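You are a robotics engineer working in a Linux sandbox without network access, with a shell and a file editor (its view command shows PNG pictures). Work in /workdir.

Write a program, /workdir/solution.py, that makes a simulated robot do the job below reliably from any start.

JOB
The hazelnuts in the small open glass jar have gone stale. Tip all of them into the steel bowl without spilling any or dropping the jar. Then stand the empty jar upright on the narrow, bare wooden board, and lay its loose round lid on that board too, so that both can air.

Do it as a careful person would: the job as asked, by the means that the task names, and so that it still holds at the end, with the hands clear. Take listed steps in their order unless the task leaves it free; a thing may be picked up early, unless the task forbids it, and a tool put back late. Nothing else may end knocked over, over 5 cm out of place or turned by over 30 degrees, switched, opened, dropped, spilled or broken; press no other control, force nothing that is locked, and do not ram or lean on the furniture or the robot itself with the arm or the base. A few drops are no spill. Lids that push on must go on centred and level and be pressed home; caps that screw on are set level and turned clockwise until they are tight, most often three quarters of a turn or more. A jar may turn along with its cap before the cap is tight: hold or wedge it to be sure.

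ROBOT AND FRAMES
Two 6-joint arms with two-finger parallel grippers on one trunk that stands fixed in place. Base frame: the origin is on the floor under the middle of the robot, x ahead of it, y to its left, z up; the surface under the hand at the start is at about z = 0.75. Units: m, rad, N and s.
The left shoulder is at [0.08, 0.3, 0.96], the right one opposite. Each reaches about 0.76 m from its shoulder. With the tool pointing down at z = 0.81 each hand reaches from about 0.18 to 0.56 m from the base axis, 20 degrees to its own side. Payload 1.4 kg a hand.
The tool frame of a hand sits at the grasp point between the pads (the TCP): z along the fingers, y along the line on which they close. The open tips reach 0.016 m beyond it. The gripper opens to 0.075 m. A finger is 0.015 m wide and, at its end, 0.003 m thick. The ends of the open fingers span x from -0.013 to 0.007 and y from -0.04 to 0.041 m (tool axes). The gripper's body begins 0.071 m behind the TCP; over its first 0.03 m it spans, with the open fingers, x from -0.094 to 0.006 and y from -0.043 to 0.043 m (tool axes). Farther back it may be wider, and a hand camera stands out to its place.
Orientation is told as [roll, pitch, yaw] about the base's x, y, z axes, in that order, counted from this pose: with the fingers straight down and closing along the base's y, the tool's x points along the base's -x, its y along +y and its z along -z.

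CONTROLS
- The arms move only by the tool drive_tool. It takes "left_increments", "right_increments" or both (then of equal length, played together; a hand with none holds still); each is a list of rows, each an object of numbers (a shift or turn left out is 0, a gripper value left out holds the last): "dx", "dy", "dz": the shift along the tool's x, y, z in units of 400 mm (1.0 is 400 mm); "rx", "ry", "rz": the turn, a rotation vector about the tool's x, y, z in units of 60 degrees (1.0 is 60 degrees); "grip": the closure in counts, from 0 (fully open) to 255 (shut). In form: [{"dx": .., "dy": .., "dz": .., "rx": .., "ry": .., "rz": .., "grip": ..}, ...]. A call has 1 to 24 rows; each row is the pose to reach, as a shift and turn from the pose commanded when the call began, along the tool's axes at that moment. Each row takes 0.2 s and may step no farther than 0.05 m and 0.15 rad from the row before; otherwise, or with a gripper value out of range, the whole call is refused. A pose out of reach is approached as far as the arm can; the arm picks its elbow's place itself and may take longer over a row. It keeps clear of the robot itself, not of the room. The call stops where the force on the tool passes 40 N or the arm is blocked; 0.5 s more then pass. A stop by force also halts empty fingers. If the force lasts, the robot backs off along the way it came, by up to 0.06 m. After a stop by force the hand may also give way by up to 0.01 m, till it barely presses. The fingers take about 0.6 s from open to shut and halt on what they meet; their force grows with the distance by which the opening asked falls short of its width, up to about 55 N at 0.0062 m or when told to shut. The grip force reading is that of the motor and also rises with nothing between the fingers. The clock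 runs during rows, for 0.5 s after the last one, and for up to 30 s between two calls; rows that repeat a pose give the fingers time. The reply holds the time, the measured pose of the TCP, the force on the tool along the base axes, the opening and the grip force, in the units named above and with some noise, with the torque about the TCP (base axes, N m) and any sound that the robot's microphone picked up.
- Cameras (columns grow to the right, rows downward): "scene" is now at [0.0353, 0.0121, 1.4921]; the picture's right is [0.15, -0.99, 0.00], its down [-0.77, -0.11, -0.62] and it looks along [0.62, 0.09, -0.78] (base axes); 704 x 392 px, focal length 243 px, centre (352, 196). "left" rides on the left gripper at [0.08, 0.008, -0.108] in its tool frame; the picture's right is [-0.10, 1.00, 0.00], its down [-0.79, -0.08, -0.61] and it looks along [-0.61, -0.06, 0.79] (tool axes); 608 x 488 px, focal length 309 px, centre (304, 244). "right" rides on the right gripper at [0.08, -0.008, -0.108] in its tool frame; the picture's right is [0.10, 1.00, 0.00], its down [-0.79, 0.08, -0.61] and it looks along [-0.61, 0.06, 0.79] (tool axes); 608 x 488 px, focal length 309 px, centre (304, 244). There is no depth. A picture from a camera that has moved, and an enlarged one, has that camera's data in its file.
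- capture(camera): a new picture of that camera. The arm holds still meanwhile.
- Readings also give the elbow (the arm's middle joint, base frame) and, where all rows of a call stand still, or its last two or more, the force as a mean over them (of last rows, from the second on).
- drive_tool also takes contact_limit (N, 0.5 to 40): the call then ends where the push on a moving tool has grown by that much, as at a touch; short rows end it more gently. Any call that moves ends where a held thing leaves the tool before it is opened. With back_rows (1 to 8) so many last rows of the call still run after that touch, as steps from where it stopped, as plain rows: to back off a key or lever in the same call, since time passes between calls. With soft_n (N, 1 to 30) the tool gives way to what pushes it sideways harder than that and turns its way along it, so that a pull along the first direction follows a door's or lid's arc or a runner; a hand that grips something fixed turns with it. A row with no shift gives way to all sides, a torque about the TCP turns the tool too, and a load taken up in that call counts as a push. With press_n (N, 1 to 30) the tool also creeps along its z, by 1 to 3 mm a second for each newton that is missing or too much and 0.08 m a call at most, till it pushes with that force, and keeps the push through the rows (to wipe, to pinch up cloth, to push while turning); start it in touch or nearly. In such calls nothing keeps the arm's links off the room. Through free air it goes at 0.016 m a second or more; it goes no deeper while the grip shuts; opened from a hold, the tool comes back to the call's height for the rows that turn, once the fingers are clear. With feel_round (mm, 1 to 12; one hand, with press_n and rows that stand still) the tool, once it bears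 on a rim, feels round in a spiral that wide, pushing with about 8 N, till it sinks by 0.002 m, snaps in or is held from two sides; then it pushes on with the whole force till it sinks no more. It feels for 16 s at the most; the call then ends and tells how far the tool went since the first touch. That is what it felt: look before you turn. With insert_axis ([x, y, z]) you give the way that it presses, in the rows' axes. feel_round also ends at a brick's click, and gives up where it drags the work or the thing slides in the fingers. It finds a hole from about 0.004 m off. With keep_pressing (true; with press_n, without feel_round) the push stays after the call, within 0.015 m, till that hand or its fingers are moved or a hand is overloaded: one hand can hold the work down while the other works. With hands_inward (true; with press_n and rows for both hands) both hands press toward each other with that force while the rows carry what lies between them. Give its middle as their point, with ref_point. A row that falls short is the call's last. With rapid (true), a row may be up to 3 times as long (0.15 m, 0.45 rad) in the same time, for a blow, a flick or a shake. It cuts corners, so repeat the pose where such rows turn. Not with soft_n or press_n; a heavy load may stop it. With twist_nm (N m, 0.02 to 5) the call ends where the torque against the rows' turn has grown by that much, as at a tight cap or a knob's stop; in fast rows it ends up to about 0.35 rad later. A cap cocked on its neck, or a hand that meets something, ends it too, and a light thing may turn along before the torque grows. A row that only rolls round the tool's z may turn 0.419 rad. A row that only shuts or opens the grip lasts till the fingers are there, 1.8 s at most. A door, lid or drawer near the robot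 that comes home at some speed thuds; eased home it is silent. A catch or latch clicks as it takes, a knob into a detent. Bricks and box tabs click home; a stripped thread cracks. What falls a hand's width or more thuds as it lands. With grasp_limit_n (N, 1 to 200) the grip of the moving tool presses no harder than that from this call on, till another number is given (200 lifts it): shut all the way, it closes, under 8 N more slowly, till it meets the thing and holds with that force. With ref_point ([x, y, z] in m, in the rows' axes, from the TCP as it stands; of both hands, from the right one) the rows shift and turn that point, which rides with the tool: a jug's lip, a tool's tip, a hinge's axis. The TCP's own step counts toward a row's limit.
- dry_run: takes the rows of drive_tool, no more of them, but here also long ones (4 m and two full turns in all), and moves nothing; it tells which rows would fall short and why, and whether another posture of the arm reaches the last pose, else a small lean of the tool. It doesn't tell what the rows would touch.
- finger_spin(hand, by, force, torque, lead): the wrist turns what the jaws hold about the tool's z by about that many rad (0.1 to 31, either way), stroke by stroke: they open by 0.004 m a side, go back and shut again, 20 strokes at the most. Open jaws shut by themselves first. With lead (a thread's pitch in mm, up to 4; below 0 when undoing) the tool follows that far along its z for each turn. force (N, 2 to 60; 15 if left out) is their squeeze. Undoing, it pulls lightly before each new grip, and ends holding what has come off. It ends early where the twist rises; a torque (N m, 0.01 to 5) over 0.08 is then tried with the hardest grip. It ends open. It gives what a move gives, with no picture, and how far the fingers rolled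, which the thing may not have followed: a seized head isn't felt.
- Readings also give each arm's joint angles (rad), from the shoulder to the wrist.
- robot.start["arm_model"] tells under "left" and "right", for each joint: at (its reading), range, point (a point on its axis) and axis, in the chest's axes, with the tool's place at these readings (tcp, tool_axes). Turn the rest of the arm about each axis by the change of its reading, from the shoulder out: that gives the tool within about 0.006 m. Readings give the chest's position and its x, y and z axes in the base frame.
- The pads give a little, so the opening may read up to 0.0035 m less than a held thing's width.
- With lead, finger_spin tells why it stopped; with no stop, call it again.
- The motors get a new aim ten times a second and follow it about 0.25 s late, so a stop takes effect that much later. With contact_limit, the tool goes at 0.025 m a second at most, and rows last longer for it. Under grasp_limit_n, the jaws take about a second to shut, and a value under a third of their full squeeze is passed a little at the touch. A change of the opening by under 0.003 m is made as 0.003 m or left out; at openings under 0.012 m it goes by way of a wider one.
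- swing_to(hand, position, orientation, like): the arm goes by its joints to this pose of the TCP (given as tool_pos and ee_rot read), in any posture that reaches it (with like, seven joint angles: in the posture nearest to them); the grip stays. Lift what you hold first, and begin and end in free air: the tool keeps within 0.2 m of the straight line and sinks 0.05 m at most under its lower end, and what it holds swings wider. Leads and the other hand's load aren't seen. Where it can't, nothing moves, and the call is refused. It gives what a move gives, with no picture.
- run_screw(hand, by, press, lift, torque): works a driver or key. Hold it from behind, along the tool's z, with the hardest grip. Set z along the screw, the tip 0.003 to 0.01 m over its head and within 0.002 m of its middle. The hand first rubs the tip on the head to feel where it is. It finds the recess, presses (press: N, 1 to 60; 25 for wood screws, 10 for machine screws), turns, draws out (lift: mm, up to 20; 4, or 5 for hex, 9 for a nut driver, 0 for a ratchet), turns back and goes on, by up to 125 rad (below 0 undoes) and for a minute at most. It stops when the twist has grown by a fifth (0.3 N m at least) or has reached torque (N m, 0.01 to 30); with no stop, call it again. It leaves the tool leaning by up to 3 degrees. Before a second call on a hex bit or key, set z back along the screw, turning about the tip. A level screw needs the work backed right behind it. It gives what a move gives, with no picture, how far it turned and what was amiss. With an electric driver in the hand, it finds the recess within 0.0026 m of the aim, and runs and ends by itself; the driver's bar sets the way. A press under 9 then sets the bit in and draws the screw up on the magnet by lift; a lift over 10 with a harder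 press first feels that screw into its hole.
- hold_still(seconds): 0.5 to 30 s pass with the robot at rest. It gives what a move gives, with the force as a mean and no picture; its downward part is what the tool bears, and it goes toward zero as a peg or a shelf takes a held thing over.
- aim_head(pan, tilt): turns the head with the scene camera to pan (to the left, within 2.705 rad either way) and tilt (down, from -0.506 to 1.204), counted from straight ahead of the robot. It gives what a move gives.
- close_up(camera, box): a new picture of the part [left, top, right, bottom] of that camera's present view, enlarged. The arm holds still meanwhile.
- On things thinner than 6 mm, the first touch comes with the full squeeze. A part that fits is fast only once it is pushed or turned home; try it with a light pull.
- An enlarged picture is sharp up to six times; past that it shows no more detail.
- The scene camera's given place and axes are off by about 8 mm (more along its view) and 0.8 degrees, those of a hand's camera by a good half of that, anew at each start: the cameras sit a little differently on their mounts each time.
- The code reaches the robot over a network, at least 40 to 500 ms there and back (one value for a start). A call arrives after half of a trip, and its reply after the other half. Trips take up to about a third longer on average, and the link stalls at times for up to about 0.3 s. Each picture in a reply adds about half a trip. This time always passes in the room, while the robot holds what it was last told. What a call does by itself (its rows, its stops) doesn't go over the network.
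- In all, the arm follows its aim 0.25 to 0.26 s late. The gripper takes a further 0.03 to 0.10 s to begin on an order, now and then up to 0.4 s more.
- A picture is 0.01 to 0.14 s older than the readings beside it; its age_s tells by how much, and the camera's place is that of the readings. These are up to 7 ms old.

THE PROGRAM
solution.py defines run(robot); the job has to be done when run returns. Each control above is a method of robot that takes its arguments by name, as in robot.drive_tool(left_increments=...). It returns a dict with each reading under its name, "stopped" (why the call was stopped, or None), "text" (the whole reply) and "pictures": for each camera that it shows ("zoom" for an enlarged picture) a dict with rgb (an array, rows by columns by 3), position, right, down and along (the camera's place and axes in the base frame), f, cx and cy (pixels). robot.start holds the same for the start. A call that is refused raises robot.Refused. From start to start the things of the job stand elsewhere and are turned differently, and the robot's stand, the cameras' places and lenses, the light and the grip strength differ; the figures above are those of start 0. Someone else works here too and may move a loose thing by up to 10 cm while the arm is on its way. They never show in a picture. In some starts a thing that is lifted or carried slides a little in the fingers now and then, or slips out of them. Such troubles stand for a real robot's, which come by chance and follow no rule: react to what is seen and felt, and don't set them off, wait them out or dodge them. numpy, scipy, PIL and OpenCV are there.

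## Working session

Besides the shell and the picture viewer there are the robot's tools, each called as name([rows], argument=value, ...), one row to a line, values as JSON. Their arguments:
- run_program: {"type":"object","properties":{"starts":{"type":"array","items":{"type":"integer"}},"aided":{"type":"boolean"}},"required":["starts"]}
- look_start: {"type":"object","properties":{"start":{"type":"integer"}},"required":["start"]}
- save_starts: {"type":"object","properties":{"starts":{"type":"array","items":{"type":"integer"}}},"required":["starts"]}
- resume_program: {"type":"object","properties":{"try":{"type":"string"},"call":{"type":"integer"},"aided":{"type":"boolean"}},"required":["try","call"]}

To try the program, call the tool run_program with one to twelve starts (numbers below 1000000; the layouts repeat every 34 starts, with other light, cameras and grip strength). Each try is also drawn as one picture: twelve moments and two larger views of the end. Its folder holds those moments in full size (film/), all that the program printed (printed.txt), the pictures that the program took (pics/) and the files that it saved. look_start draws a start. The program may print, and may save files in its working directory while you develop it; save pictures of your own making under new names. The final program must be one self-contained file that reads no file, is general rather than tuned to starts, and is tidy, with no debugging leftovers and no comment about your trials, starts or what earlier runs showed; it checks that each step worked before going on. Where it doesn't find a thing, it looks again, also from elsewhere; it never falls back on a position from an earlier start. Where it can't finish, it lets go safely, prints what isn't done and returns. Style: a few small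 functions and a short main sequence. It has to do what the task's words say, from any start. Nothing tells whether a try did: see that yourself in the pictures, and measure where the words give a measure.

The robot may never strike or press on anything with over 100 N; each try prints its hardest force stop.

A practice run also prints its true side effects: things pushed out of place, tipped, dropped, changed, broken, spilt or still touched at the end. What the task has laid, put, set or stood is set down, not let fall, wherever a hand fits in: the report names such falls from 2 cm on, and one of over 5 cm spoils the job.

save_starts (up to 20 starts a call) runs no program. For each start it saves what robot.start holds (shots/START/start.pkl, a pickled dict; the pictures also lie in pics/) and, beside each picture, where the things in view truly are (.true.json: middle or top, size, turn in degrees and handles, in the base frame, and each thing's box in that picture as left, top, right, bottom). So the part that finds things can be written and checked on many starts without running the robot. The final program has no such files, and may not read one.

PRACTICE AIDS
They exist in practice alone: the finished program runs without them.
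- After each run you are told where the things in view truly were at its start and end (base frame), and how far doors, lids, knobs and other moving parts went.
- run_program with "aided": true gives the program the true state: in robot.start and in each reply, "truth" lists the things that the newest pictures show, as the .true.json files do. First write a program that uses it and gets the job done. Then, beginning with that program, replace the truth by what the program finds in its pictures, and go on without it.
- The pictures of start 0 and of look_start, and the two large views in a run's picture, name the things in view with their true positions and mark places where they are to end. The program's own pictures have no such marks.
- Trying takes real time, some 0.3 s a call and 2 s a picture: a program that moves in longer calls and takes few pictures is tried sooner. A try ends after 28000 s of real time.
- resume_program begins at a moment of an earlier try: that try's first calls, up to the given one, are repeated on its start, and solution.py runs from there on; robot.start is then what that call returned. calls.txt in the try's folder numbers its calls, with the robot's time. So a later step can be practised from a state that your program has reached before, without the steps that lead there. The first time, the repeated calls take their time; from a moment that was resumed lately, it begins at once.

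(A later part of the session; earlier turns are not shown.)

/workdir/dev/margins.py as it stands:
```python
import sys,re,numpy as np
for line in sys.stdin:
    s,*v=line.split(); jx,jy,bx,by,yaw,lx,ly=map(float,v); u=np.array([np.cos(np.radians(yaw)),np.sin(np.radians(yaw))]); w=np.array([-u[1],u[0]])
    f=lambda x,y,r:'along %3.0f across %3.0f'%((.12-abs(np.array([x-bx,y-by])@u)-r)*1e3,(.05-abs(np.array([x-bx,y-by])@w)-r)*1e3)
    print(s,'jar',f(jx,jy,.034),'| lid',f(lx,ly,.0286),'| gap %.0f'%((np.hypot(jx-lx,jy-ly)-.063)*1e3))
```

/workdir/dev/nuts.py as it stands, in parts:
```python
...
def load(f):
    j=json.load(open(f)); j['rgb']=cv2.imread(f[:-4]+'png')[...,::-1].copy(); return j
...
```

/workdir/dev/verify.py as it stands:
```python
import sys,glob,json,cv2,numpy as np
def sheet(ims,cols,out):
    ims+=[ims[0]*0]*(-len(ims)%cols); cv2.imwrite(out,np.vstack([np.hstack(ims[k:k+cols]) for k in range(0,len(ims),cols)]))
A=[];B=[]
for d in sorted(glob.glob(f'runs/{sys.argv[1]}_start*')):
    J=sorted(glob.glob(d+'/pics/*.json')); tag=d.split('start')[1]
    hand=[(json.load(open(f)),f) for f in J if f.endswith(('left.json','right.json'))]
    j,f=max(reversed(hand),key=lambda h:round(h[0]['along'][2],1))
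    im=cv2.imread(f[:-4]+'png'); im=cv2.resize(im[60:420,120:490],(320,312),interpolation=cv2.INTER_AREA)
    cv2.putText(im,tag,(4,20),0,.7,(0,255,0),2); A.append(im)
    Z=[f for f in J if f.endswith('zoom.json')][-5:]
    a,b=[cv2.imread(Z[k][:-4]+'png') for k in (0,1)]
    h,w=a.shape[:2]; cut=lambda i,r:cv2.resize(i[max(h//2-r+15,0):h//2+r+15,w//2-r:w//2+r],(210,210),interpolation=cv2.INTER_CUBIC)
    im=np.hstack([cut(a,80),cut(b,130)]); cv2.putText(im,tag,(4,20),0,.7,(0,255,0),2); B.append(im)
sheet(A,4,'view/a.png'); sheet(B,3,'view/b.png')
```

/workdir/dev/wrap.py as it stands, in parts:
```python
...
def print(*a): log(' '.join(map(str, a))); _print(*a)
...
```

View /workdir/runs/041_start3000/film.png

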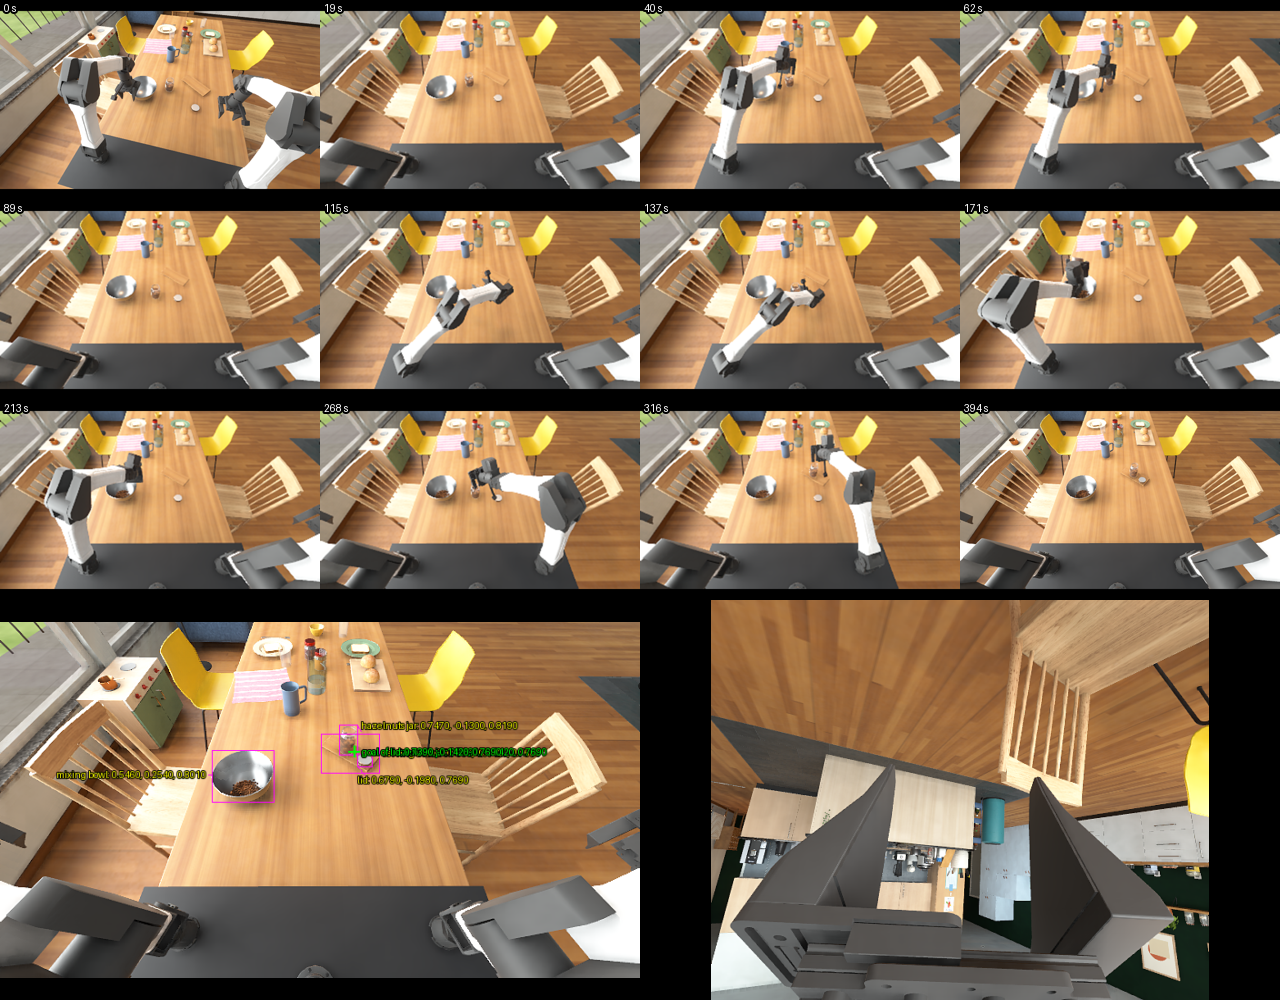

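View /workdir/view/a.png

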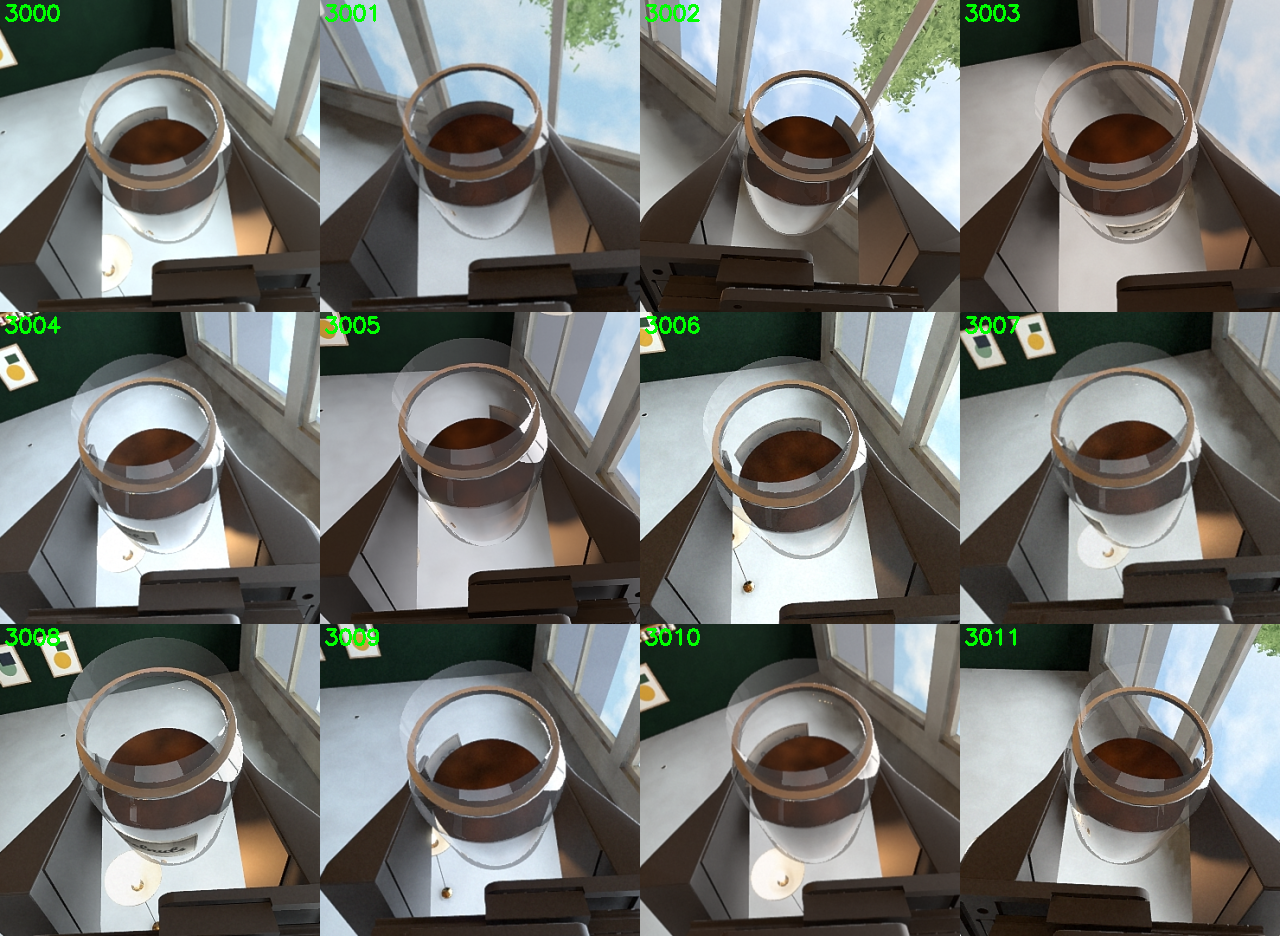

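View /workdir/view/b.png

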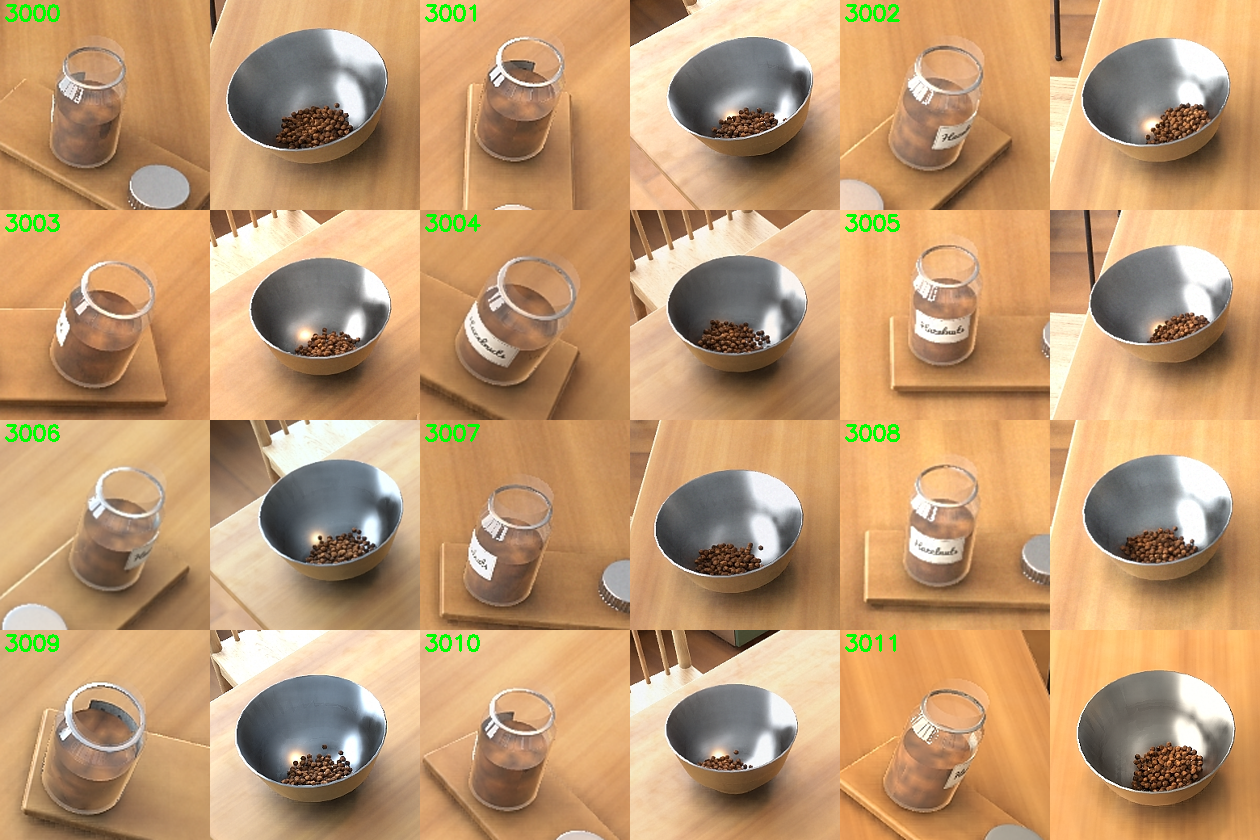

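run_program(starts=[3012,3013,3014,3015,3016,3017,3018,3019,3020,3021,3022])

```text
start 3012: the program ran to its end; ended at 281 s after 263 calls; force stops 0; side effects: none; picture: runs/042_start3012/film.png
truly, at the start (base frame, m): hazelnuts jar middle [0.474, 0.101, 0.807], turned 161.0 degrees; mixing bowl middle [0.626, 0.327, 0.801], turned 39.0 degrees; serving board middle [0.68, 0.01, 0.756], turned -36.0 degrees; lid middle [0.43, -0.173, 0.757], turned -180.0 degrees
truly, at the end (base frame, m): hazelnuts jar middle [0.685, 0.008, 0.819], turned 161.0 degrees; mixing bowl middle [0.626, 0.327, 0.801], turned 39.0 degrees; serving board middle [0.68, 0.01, 0.756], turned -37.0 degrees; lid middle [0.609, 0.051, 0.769], turned -150.0 degrees
Done: the hazelnuts are in the bowl, and the jar and its lid are on the board.

start 3013: the program ran to its end; ended at 374 s after 266 calls; force stops 0; side effects: none; picture: runs/042_start3013/film.png
truly, at the start (base frame, m): hazelnuts jar middle [0.521, 0.012, 0.807], turned -142.0 degrees; mixing bowl middle [0.622, 0.253, 0.801], turned 154.0 degrees; serving board middle [0.757, -0.182, 0.756], turned 158.0 degrees; lid middle [0.579, -0.2, 0.757], turned -180.0 degrees
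truly, at the end (base frame, m): hazelnuts jar middle [0.755, -0.192, 0.819], turned -174.0 degrees; mixing bowl middle [0.622, 0.253, 0.801], turned 154.0 degrees; serving board middle [0.757, -0.182, 0.756], turned 158.0 degrees; lid middle [0.68, -0.158, 0.769], turned 168.0 degrees
Done: the hazelnuts are in the bowl, and the jar and its lid are on the board.

start 3014: the program ran to its end; ended at 289 s after 235 calls; force stops 0; side effects: none; picture: runs/042_start3014/film.png
truly, at the start (base frame, m): hazelnuts jar middle [0.484, -0.062, 0.807], turned -71.0 degrees; mixing bowl middle [0.575, 0.2, 0.801], turned 166.0 degrees; serving board middle [0.671, -0.136, 0.756], turned 34.0 degrees; lid middle [0.48, -0.196, 0.757], turned -180.0 degrees
truly, at the end (base frame, m): hazelnuts jar middle [0.697, -0.114, 0.819], turned -86.0 degrees; mixing bowl middle [0.575, 0.2, 0.801], turned 166.0 degrees; serving board middle [0.671, -0.136, 0.756], turned 34.0 degrees; lid middle [0.617, -0.171, 0.769], turned 180.0 degrees
Done: the hazelnuts are in the bowl, and the jar and its lid are on the board.

start 3015: the program ran to its end; ended at 434 s after 342 calls; force stops 0; side effects: none; picture: runs/042_start3015/film.png
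truly, at the start (base frame, m): hazelnuts jar middle [0.696, -0.042, 0.807], turned -168.0 degrees; mixing bowl middle [0.622, 0.213, 0.801], turned 141.0 degrees; serving board middle [0.782, -0.233, 0.756], turned 166.0 degrees; lid middle [0.578, -0.2, 0.757], turned -180.0 degrees
truly, at the end (base frame, m): hazelnuts jar middle [0.781, -0.24, 0.819], turned 168.0 degrees; mixing bowl middle [0.622, 0.213, 0.801], turned 142.0 degrees; serving board middle [0.782, -0.234, 0.756], turned 167.0 degrees; lid middle [0.7, -0.223, 0.769], turned 174.0 degrees
Trouble: the right arm does not reach that far.
Done: the hazelnuts are in the bowl, and the jar and its lid are on the board.

start 3016: the program ran to its end; ended at 306 s after 265 calls; force stops 0; side effects: none; picture: runs/042_start3016/film.png
truly, at the start (base frame, m): hazelnuts jar middle [0.511, -0.027, 0.807], turned -110.0 degrees; mixing bowl middle [0.62, 0.161, 0.801], turned 75.0 degrees; serving board middle [0.734, -0.283, 0.756], turned -79.0 degrees; lid middle [0.599, -0.25, 0.757], turned -180.0 degrees
truly, at the end (base frame, m): hazelnuts jar middle [0.746, -0.342, 0.819], turned -146.0 degrees; mixing bowl middle [0.62, 0.161, 0.801], turned 75.0 degrees; serving board middle [0.734, -0.283, 0.756], turned -80.0 degrees; lid middle [0.724, -0.219, 0.769], turned 174.0 degrees
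Done: the hazelnuts are in the bowl, and the jar and its lid are on the board.

start 3017: the program ran to its end; ended at 355 s after 282 calls; force stops 0; side effects: none; picture: runs/042_start3017/film.png
truly, at the start (base frame, m): hazelnuts jar middle [0.487, 0.042, 0.807], turned 104.0 degrees; mixing bowl middle [0.767, 0.168, 0.801], turned -45.0 degrees; serving board middle [0.509, -0.218, 0.756], turned 161.0 degrees; lid middle [0.33, -0.117, 0.757], turned 135.0 degrees
truly, at the end (base frame, m): hazelnuts jar middle [0.451, -0.194, 0.819], turned 88.0 degrees; mixing bowl middle [0.767, 0.168, 0.801], turned -45.0 degrees; serving board middle [0.509, -0.218, 0.756], turned 161.0 degrees; lid middle [0.567, -0.237, 0.769], turned 81.0 degrees
Done: the hazelnuts are in the bowl, and the jar and its lid are on the board.

start 3018: the program ran to its end; ended at 315 s after 256 calls; force stops 0; side effects: none; picture: runs/042_start3018/film.png
truly, at the start (base frame, m): hazelnuts jar middle [0.432, 0.181, 0.807], turned -172.0 degrees; mixing bowl middle [0.61, 0.321, 0.801], turned 99.0 degrees; serving board middle [0.666, -0.028, 0.756], turned 23.0 degrees; lid middle [0.443, -0.15, 0.757], turned -180.0 degrees
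truly, at the end (base frame, m): hazelnuts jar middle [0.708, -0.003, 0.819], turned 163.0 degrees; mixing bowl middle [0.61, 0.321, 0.801], turned 99.0 degrees; serving board middle [0.666, -0.028, 0.756], turned 22.0 degrees; lid middle [0.6, -0.054, 0.769], turned 179.0 degrees
Done: the hazelnuts are in the bowl, and the jar and its lid are on the board.

start 3019: the program ran to its end; ended at 284 s after 229 calls; force stops 0; side effects: none; picture: runs/042_start3019/film.png
truly, at the start (base frame, m): hazelnuts jar middle [0.544, 0.091, 0.807], turned 126.0 degrees; mixing bowl middle [0.531, 0.309, 0.801], turned 157.0 degrees; serving board middle [0.598, -0.189, 0.756], turned -64.0 degrees; lid middle [0.42, -0.15, 0.757], turned -180.0 degrees
truly, at the end (base frame, m): hazelnuts jar middle [0.62, -0.248, 0.819], turned 92.0 degrees; mixing bowl middle [0.531, 0.309, 0.801], turned 157.0 degrees; serving board middle [0.598, -0.189, 0.756], turned -64.0 degrees; lid middle [0.569, -0.134, 0.769], turned 120.0 degrees
Done: the hazelnuts are in the bowl, and the jar and its lid are on the board.

start 3020: the program ran to its end; ended at 367 s after 319 calls; force stops 0; side effects: none; picture: runs/042_start3020/film.png
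truly, at the start (base frame, m): hazelnuts jar middle [0.584, -0.199, 0.807], turned 88.0 degrees; mixing bowl middle [0.7, 0.181, 0.801], turned -91.0 degrees; serving board middle [0.79, -0.271, 0.756], turned -155.0 degrees; lid middle [0.53, -0.311, 0.757], turned -180.0 degrees
truly, at the end (base frame, m): hazelnuts jar middle [0.789, -0.268, 0.819], turned 75.0 degrees; mixing bowl middle [0.7, 0.181, 0.801], turned -91.0 degrees; serving board middle [0.79, -0.271, 0.756], turned -155.0 degrees; lid middle [0.716, -0.29, 0.769], turned 180.0 degrees
Done: the hazelnuts are in the bowl, and the jar and its lid are on the board.

start 3021: the program ran to its end; ended at 401 s after 296 calls; force stops 0; side effects: none; picture: runs/042_start3021/film.png
truly, at the start (base frame, m): hazelnuts jar middle [0.398, 0.135, 0.807], turned 44.0 degrees; mixing bowl middle [0.702, 0.286, 0.801], turned -165.0 degrees; serving board middle [0.74, -0.167, 0.756], turned 170.0 degrees; lid middle [0.479, -0.15, 0.757], turned -180.0 degrees
truly, at the end (base frame, m): hazelnuts jar middle [0.747, -0.17, 0.819], turned 0.0 degrees; mixing bowl middle [0.702, 0.286, 0.801], turned -165.0 degrees; serving board middle [0.74, -0.167, 0.756], turned 170.0 degrees; lid middle [0.656, -0.16, 0.769], turned 174.0 degrees
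Done: the hazelnuts are in the bowl, and the jar and its lid are on the board.

start 3022: the program ran to its end; ended at 339 s after 277 calls; force stops 0; side effects: none; picture: runs/042_start3022/film.png
truly, at the start (base frame, m): hazelnuts jar middle [0.549, 0.015, 0.807], turned 13.0 degrees; mixing bowl middle [0.554, 0.218, 0.801], turned 174.0 degrees; serving board middle [0.717, -0.124, 0.756], turned -92.0 degrees; lid middle [0.538, -0.15, 0.757], turned -180.0 degrees
truly, at the end (base frame, m): hazelnuts jar middle [0.727, -0.059, 0.819], turned 1.0 degrees; mixing bowl middle [0.554, 0.218, 0.801], turned 174.0 degrees; serving board middle [0.717, -0.124, 0.756], turned -92.0 degrees; lid middle [0.719, -0.186, 0.769], turned 174.0 degrees
Done: the hazelnuts are in the bowl, and the jar and its lid are on the board.
```

```bash
cd /workdir; python dev/margins.py <<EOF
3012 0.685 0.008 0.68 0.01 -37 0.609 0.051
3013 0.755 -0.192 0.757 -0.182 158 0.68 -0.158
3014 0.697 -0.114 0.671 -0.136 34 0.617 -0.171
3015 0.781 -0.24 0.782 -0.234 167 0.7 -0.223
3016 0.746 -0.342 0.734 -0.283 -80 0.724 -0.219
3017 0.451 -0.194 0.509 -0.218 161 0.567 -0.237
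3018 0.708 -0.003 0.666 -0.028 22 0.6 -0.054
3019 0.62 -0.248 0.598 -0.189 -64 0.569 -0.134
3020 0.789 -0.268 0.79 -0.271 -155 0.716 -0.29
3021 0.747 -0.17 0.74 -0.167 170 0.656 -0.16
3022 0.727 -0.059 0.717 -0.124 -92 0.719 -0.186
EOF
python dev/verify.py 042
```

```text
3012 jar along  81 across  15 | lid along  10 across  11 | gap 24
3013 jar along  84 across   6 | lid along  11 across  15 | gap 19
3014 jar along  52 across  12 | lid along  27 across  20 | gap 35
3015 jar along  86 across  10 | lid along   9 across  14 | gap 20
3016 jar along  26 across  14 | lid along  27 across  20 | gap 62
3017 jar along  23 across  12 | lid along  30 across  20 | gap 61
3018 jar along  38 across   9 | lid along  20 across  21 | gap 56
3019 jar along  23 across  10 | lid along  29 across  19 | gap 62
3020 jar along  86 across  13 | lid along  16 across   7 | gap 13
3021 jar along  79 across  14 | lid along   7 across  14 | gap 29
3022 jar along  21 across   8 | lid along  30 across  17 | gap 64
```

View /workdir/view/a.png

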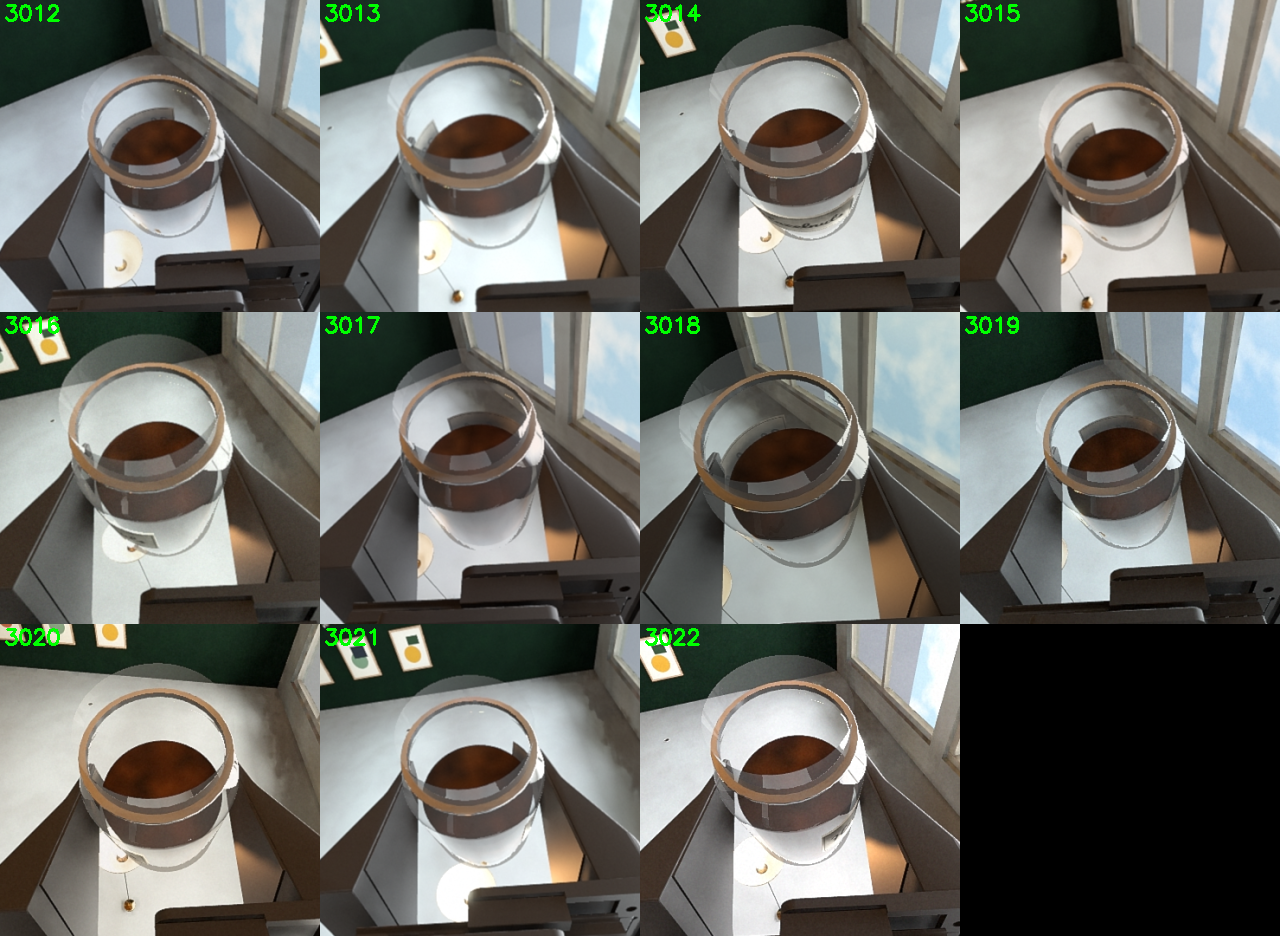

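View /workdir/view/b.png

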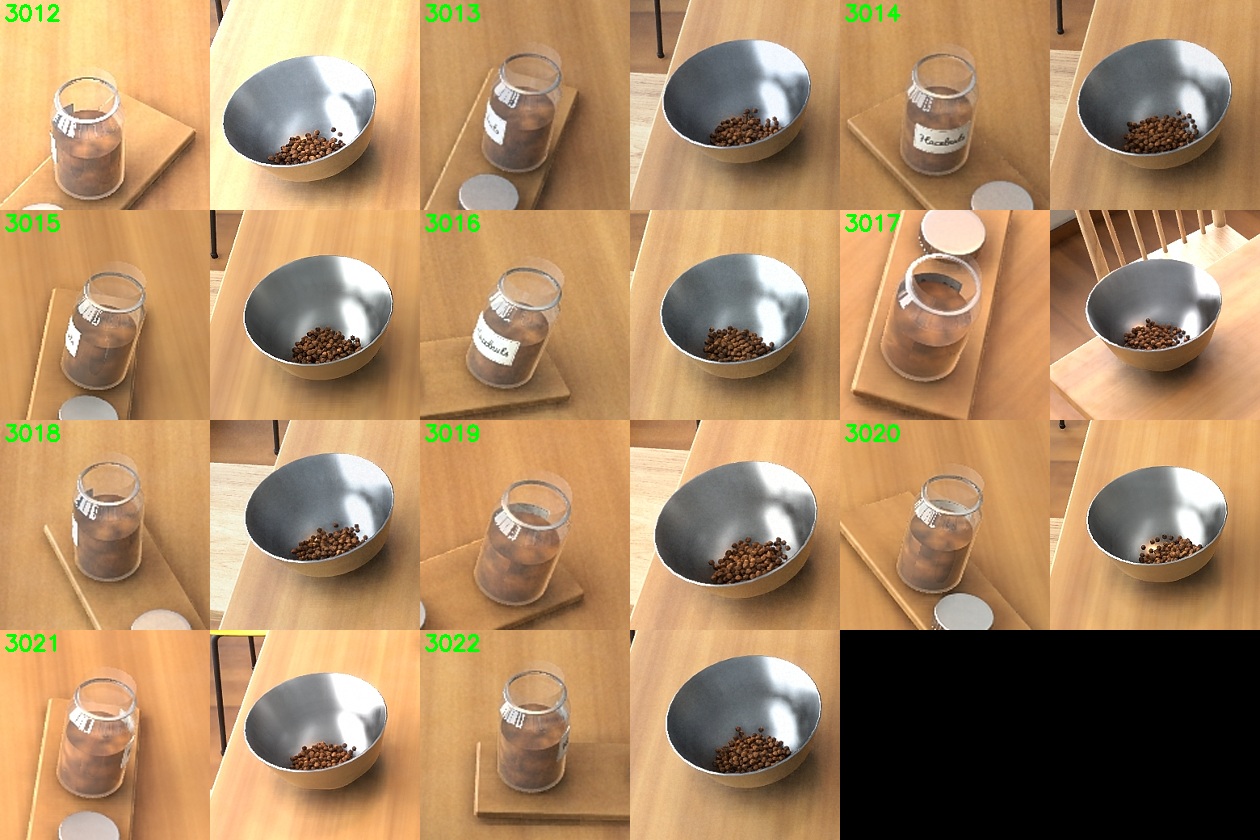

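run_program(starts=[3023,3024,3025,3026,3027,3028,3029,3030,3031,3032,3033])

```text
start 3023: the program ran to its end; ended at 280 s after 249 calls; force stops 0; side effects: none; picture: runs/043_start3023/film.png
truly, at the start (base frame, m): hazelnuts jar middle [0.491, -0.081, 0.807], turned 162.0 degrees; mixing bowl middle [0.628, 0.168, 0.801], turned 148.0 degrees; serving board middle [0.731, -0.308, 0.756], turned -76.0 degrees; lid middle [0.48, -0.338, 0.757], turned -180.0 degrees
truly, at the end (base frame, m): hazelnuts jar middle [0.741, -0.373, 0.819], turned 122.0 degrees; mixing bowl middle [0.628, 0.168, 0.801], turned 148.0 degrees; serving board middle [0.731, -0.308, 0.756], turned -76.0 degrees; lid middle [0.701, -0.236, 0.769], turned -169.0 degrees
Done: the hazelnuts are in the bowl, and the jar and its lid are on the board.

start 3024: the program ran to its end; ended at 398 s after 275 calls; force stops 0; side effects: none; picture: runs/043_start3024/film.png
truly, at the start (base frame, m): hazelnuts jar middle [0.356, 0.04, 0.807], turned -165.0 degrees; mixing bowl middle [0.618, 0.232, 0.801], turned 163.0 degrees; serving board middle [0.53, -0.24, 0.756], turned 143.0 degrees; lid middle [0.3, -0.088, 0.757], turned 135.0 degrees
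truly, at the end (base frame, m): hazelnuts jar middle [0.579, -0.284, 0.819], turned 153.0 degrees; mixing bowl middle [0.618, 0.232, 0.801], turned 163.0 degrees; serving board middle [0.53, -0.24, 0.756], turned 143.0 degrees; lid middle [0.482, -0.217, 0.769], turned 69.0 degrees
Trouble: the jar is not under the hand.
Done: the hazelnuts are in the bowl, and the jar and its lid are on the board.

start 3025: the program ran to its end; ended at 348 s after 293 calls; force stops 0; side effects: none; picture: runs/043_start3025/film.png
truly, at the start (base frame, m): hazelnuts jar middle [0.371, 0.172, 0.807], turned 126.0 degrees; mixing bowl middle [0.587, 0.191, 0.801], turned -8.0 degrees; serving board middle [0.643, -0.093, 0.756], turned 165.0 degrees; lid middle [0.38, -0.148, 0.757], turned -180.0 degrees
truly, at the end (base frame, m): hazelnuts jar middle [0.684, -0.089, 0.819], turned 80.0 degrees; mixing bowl middle [0.587, 0.191, 0.801], turned -8.0 degrees; serving board middle [0.643, -0.093, 0.756], turned 165.0 degrees; lid middle [0.569, -0.081, 0.769], turned 156.0 degrees
Done: the hazelnuts are in the bowl, and the jar and its lid are on the board.

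start 3026: the program ran to its end; ended at 278 s after 254 calls; force stops 0; side effects: none; picture: runs/043_start3026/film.png
truly, at the start (base frame, m): hazelnuts jar middle [0.454, 0.004, 0.807], turned 56.0 degrees; mixing bowl middle [0.624, 0.182, 0.801], turned -139.0 degrees; serving board middle [0.487, -0.261, 0.756], turned -114.0 degrees; lid middle [0.257, -0.116, 0.757], turned 135.0 degrees
truly, at the end (base frame, m): hazelnuts jar middle [0.454, -0.309, 0.819], turned 20.0 degrees; mixing bowl middle [0.624, 0.182, 0.801], turned -139.0 degrees; serving board middle [0.487, -0.261, 0.756], turned -114.0 degrees; lid middle [0.504, -0.198, 0.769], turned 87.0 degrees
Done: the hazelnuts are in the bowl, and the jar and its lid are on the board.

start 3027: the program ran to its end; ended at 305 s after 214 calls; force stops 0; side effects: none; picture: runs/043_start3027/film.png
truly, at the start (base frame, m): hazelnuts jar middle [0.496, -0.013, 0.807], turned -110.0 degrees; mixing bowl middle [0.573, 0.222, 0.801], turned 87.0 degrees; serving board middle [0.664, -0.235, 0.756], turned -91.0 degrees; lid middle [0.48, -0.205, 0.757], turned -180.0 degrees
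truly, at the end (base frame, m): hazelnuts jar middle [0.656, -0.296, 0.819], turned -146.0 degrees; mixing bowl middle [0.573, 0.222, 0.801], turned 87.0 degrees; serving board middle [0.664, -0.235, 0.756], turned -91.0 degrees; lid middle [0.663, -0.175, 0.769], turned 144.0 degrees
Done: the hazelnuts are in the bowl, and the jar and its lid are on the board.

start 3028: the program ran to its end; ended at 233 s after 174 calls; force stops 0; side effects: none; picture: runs/043_start3028/film.png
truly, at the start (base frame, m): hazelnuts jar middle [0.325, 0.146, 0.807], turned -37.0 degrees; mixing bowl middle [0.486, 0.478, 0.801], turned -135.0 degrees; serving board middle [0.501, -0.054, 0.756], turned 90.0 degrees; lid middle [0.33, -0.034, 0.757], turned -180.0 degrees
truly, at the end (base frame, m): hazelnuts jar middle [0.504, -0.004, 0.819], turned -49.0 degrees; mixing bowl middle [0.486, 0.478, 0.801], turned -135.0 degrees; serving board middle [0.501, -0.054, 0.756], turned 90.0 degrees; lid middle [0.5, -0.115, 0.769], turned -150.0 degrees
Done: the hazelnuts are in the bowl, and the jar and its lid are on the board.

start 3029: the program ran to its end; ended at 285 s after 239 calls; force stops 0; side effects: none; picture: runs/043_start3029/film.png
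truly, at the start (base frame, m): hazelnuts jar middle [0.436, 0.035, 0.807], turned 42.0 degrees; mixing bowl middle [0.646, 0.18, 0.801], turned 117.0 degrees; serving board middle [0.52, -0.236, 0.756], turned -165.0 degrees; lid middle [0.238, -0.097, 0.757], turned 135.0 degrees
truly, at the end (base frame, m): hazelnuts jar middle [0.564, -0.224, 0.819], turned 6.0 degrees; mixing bowl middle [0.646, 0.18, 0.801], turned 117.0 degrees; serving board middle [0.52, -0.236, 0.756], turned -165.0 degrees; lid middle [0.47, -0.252, 0.769], turned 9.0 degrees
Done: the hazelnuts are in the bowl, and the jar and its lid are on the board.

start 3030: the program ran to its end; ended at 310 s after 236 calls; force stops 0; side effects: none; picture: runs/043_start3030/film.png
truly, at the start (base frame, m): hazelnuts jar middle [0.472, -0.205, 0.807], turned 83.0 degrees; mixing bowl middle [0.527, 0.19, 0.801], turned -71.0 degrees; serving board middle [0.658, -0.249, 0.756], turned -12.0 degrees; lid middle [0.48, -0.31, 0.757], turned -180.0 degrees
truly, at the end (base frame, m): hazelnuts jar middle [0.59, -0.236, 0.819], turned 75.0 degrees; mixing bowl middle [0.527, 0.19, 0.801], turned -71.0 degrees; serving board middle [0.658, -0.249, 0.756], turned -12.0 degrees; lid middle [0.713, -0.267, 0.769], turned -162.0 degrees
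Done: the hazelnuts are in the bowl, and the jar and its lid are on the board.

start 3031: the program ran to its end; ended at 287 s after 266 calls; force stops 0; side effects: none; picture: runs/043_start3031/film.png
truly, at the start (base frame, m): hazelnuts jar middle [0.481, -0.095, 0.807], turned 57.0 degrees; mixing bowl middle [0.6, 0.113, 0.801], turned -175.0 degrees; serving board middle [0.694, -0.145, 0.756], turned 101.0 degrees; lid middle [0.43, -0.297, 0.757], turned -180.0 degrees
truly, at the end (base frame, m): hazelnuts jar middle [0.689, -0.083, 0.819], turned 52.0 degrees; mixing bowl middle [0.6, 0.113, 0.801], turned -175.0 degrees; serving board middle [0.694, -0.145, 0.756], turned 101.0 degrees; lid middle [0.704, -0.226, 0.769], turned -174.0 degrees
Done: the hazelnuts are in the bowl, and the jar and its lid are on the board.

start 3032: the program ran to its end; ended at 200 s after 178 calls; force stops 0; side effects: none; picture: runs/043_start3032/film.png
truly, at the start (base frame, m): hazelnuts jar middle [0.312, 0.139, 0.807], turned -13.0 degrees; mixing bowl middle [0.558, 0.358, 0.801], turned -74.0 degrees; serving board middle [0.585, -0.024, 0.756], turned 22.0 degrees; lid middle [0.33, -0.046, 0.757], turned -180.0 degrees
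truly, at the end (base frame, m): hazelnuts jar middle [0.527, -0.046, 0.819], turned -20.0 degrees; mixing bowl middle [0.558, 0.358, 0.801], turned -73.0 degrees; serving board middle [0.585, -0.024, 0.756], turned 22.0 degrees; lid middle [0.644, 0.018, 0.769], turned -156.0 degrees
Done: the hazelnuts are in the bowl, and the jar and its lid are on the board.

start 3033: the program ran to its end; ended at 333 s after 249 calls; force stops 0; side effects: none; picture: runs/043_start3033/film.png
truly, at the start (base frame, m): hazelnuts jar middle [0.547, -0.025, 0.807], turned 115.0 degrees; mixing bowl middle [0.639, 0.24, 0.801], turned 68.0 degrees; serving board middle [0.402, -0.216, 0.756], turned 5.0 degrees; lid middle [0.298, -0.086, 0.757], turned 135.0 degrees
truly, at the end (base frame, m): hazelnuts jar middle [0.466, -0.207, 0.819], turned 84.0 degrees; mixing bowl middle [0.639, 0.24, 0.801], turned 68.0 degrees; serving board middle [0.402, -0.216, 0.756], turned 5.0 degrees; lid middle [0.354, -0.215, 0.769], turned 105.0 degrees
Done: the hazelnuts are in the bowl, and the jar and its lid are on the board.
```

```bash
cd /workdir; python dev/margins.py <<EOF
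3023 0.741 -0.373 0.731 -0.308 -76 0.701 -0.236
3024 0.579 -0.284 0.53 -0.24 143 0.482 -0.217
3025 0.684 -0.089 0.643 -0.093 165 0.569 -0.081
3026 0.454 -0.309 0.487 -0.261 -114 0.504 -0.198
3027 0.656 -0.296 0.664 -0.235 -91 0.663 -0.175
3028 0.504 -0.004 0.501 -0.054 90 0.5 -0.115
3029 0.564 -0.224 0.52 -0.236 -165 0.47 -0.252
3030 0.59 -0.236 0.658 -0.249 -12 0.713 -0.267
3031 0.689 -0.083 0.694 -0.145 101 0.704 -0.226
3032 0.527 -0.046 0.585 -0.024 22 0.644 0.018
3033 0.466 -0.207 0.402 -0.216 5 0.354 -0.215
EOF
python dev/verify.py 043; cat dev/strip.py; ls runs/043_start3024/pics | head -120 | grep png | tr '\n' ' '
```

```text
3023 jar along  21 across  10 | lid along  14 across  10 | gap 80
3024 jar along  20 across  10 | lid along  39 across  11 | gap 55
3025 jar along  47 across   2 | lid along  17 across  14 | gap 52
3026 jar along  29 across   5 | lid along  27 across  11 | gap 59
3027 jar along  25 across   9 | lid along  31 across  19 | gap 58
3028 jar along  36 across  13 | lid along  30 across  20 | gap 48
3029 jar along  40 across  16 | lid along  39 across  19 | gap 35
3030 jar along  17 across  15 | lid along  34 across  15 | gap 64
3031 jar along  24 across   9 | lid along  10 across  16 | gap 81
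3032 jar along  24 across  15 | lid along  21 across   5 | gap 70
3033 jar along  21 across  13 | lid along  44 across  16 | gap 49
import sys,glob,cv2,numpy as np
F=sorted(glob.glob(f'runs/{sys.argv[1]}/pics/*.png'),key=lambda f:int(f.split('/')[-1].split('_')[0]))[int(sys.argv[2]):int(sys.argv[3])]
A=[]
for f in F:
    im=cv2.resize(cv2.imread(f),(256,170),interpolation=cv2.INTER_AREA); cv2.putText(im,f.split('/')[-1][:-4],(4,20),0,.6,(0,255,0),2); A.append(im)
A+=[A[0]*0]*(-len(A)%5)
cv2.imwrite(sys.argv[4],np.vstack([np.hstack(A[k:k+5]) for k in range(0,len(A),5)]))
000_left.png 000_right.png 000_scene.png 002_scene.png 011_zoom.png 012_zoom.png 013_zoom.png 015_zoom.png 016_zoom.png 018_zoom.png 022_left.png 024_left.png 028_left.png 030_left.png 035_left.png 040_left.png 075_left.png 134_left.png 183_zoom.png 201_zoom.png 202_zoom.png 203_zoom.png 204_zoom.png 205_zoom.png 210_right.png 212_right.png 217_right.png 223_zoom.png 224_zoom.png 226_zoom.png 227_zoom.png 228_zoom.png 231_right.png 234_right.png 238_right.png 242_right.png 253_zoom.png 268_zoom.png 269_zoom.png 270_zoom.png 271_zoom.png 272_zoom.png 275_right.png 277_right.png 282_right.png 286_right.png 297_zoom.png 311_zoom.png 312_zoom.png 313_zoom.png 314_zoom.png 315_zoom.png 
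```

View /workdir/view/a.png

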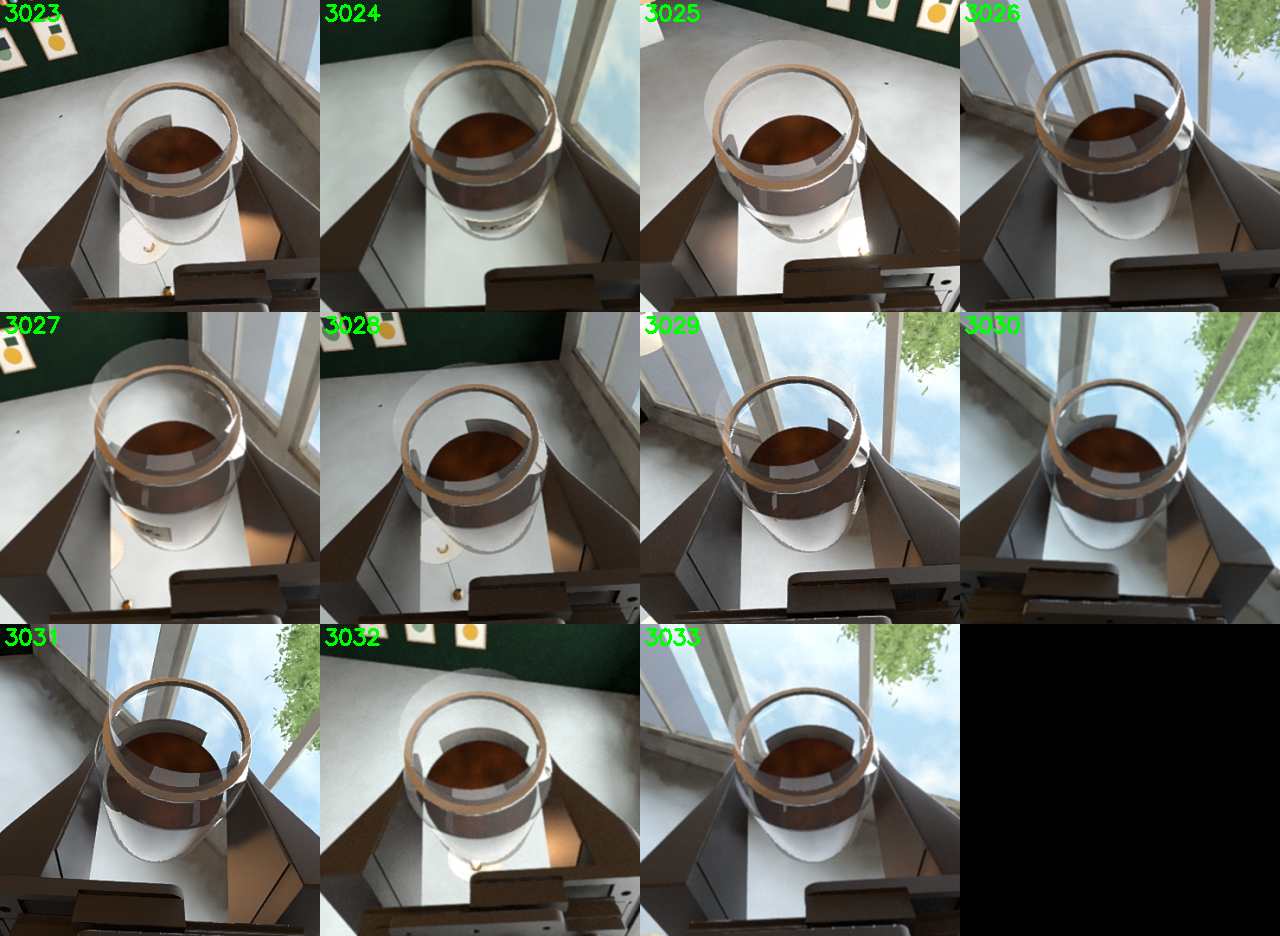

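View /workdir/view/b.png

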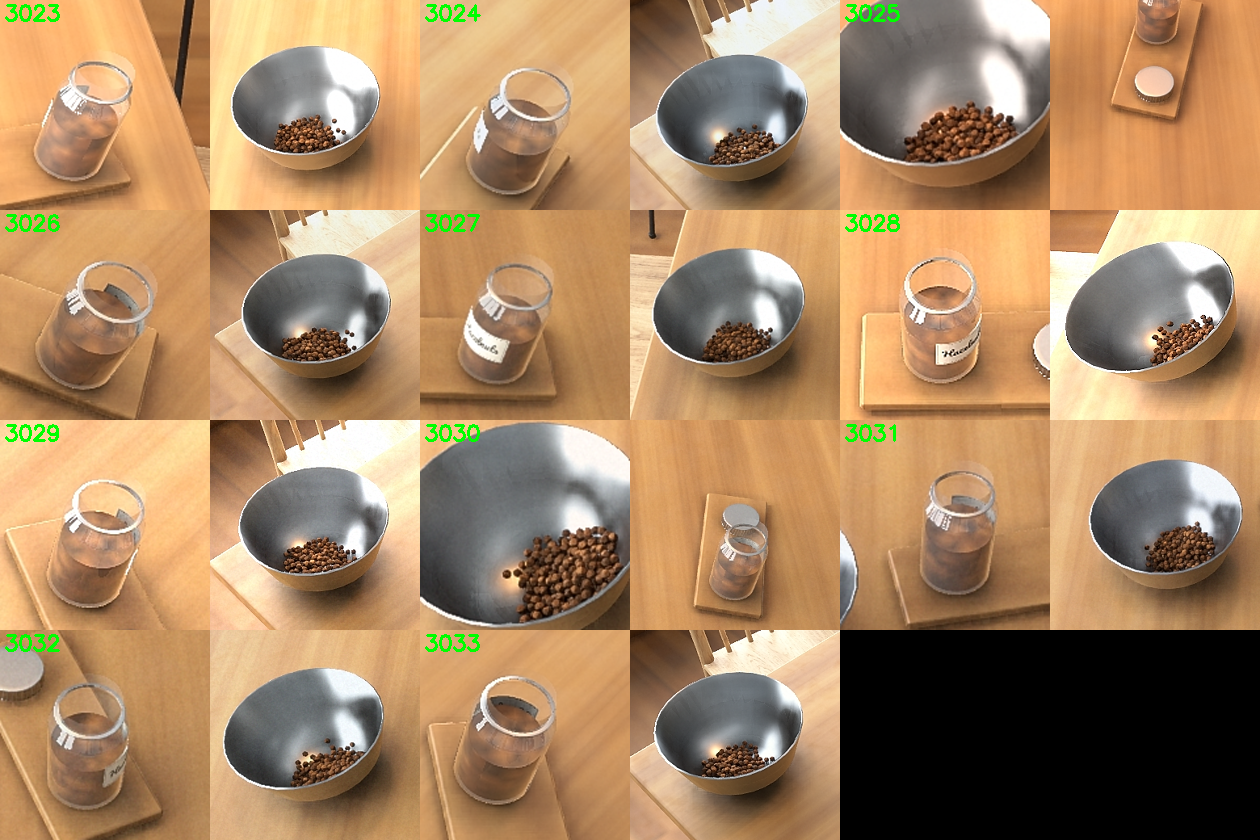

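```bash
cd /workdir; python dev/strip.py 043_start3024 18 38 view/x.png; sed -n '185,222p' runs/043_start3024/calls.txt | cut -c1-200; echo; grep -n -i "stop\|thud\|slip\|sound" runs/04[0-3]_start*/calls.txt | head; python - <<'EOF'
import json,glob
for f in ['210_right','212_right','217_right','231_right']:
    j=json.load(open(f'runs/043_start3024/pics/{f}.json')); print(f,[round(v,3) for v in j['position']])
EOF
```

```text
185 250.4 s capture
186 253.1 s drive_tool
187 254.1 s drive_tool
188 257.8 s drive_tool
189 261.2 s drive_tool
190 262.3 s swing_to
191 262.6 s close_up
192 263.5 s close_up
193 264.4 s close_up
194 265.2 s close_up
195 266.2 s close_up
196 274.5 s drive_tool
197 275.9 s hold_still
198 276.4 s capture
199 278.8 s hold_still
200 279.2 s capture
201 282.2 s drive_tool
202 283.3 s drive_tool
203 284.6 s hold_still
204 285.1 s capture
205 287.8 s drive_tool
206 288.9 s drive_tool
207 290.3 s hold_still
208 290.6 s capture
209 294.1 s drive_tool
210 295.2 s drive_tool
211 296.8 s drive_tool
212 298.0 s drive_tool
213 299.8 s drive_tool
214 301.5 s drive_tool
215 302.5 s drive_tool
216 308.1 s drive_tool
217 309.2 s drive_tool
218 309.5 s close_up
219 311.4 s drive_tool
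220 312.5 s drive_tool
221 313.6 s drive_tool
222 314.7 s drive_tool

210_right [0.258, -0.091, 0.982]
212_right [0.259, -0.09, 0.982]
217_right [0.269, -0.088, 0.933]
231_right [0.239, -0.152, 0.979]
```

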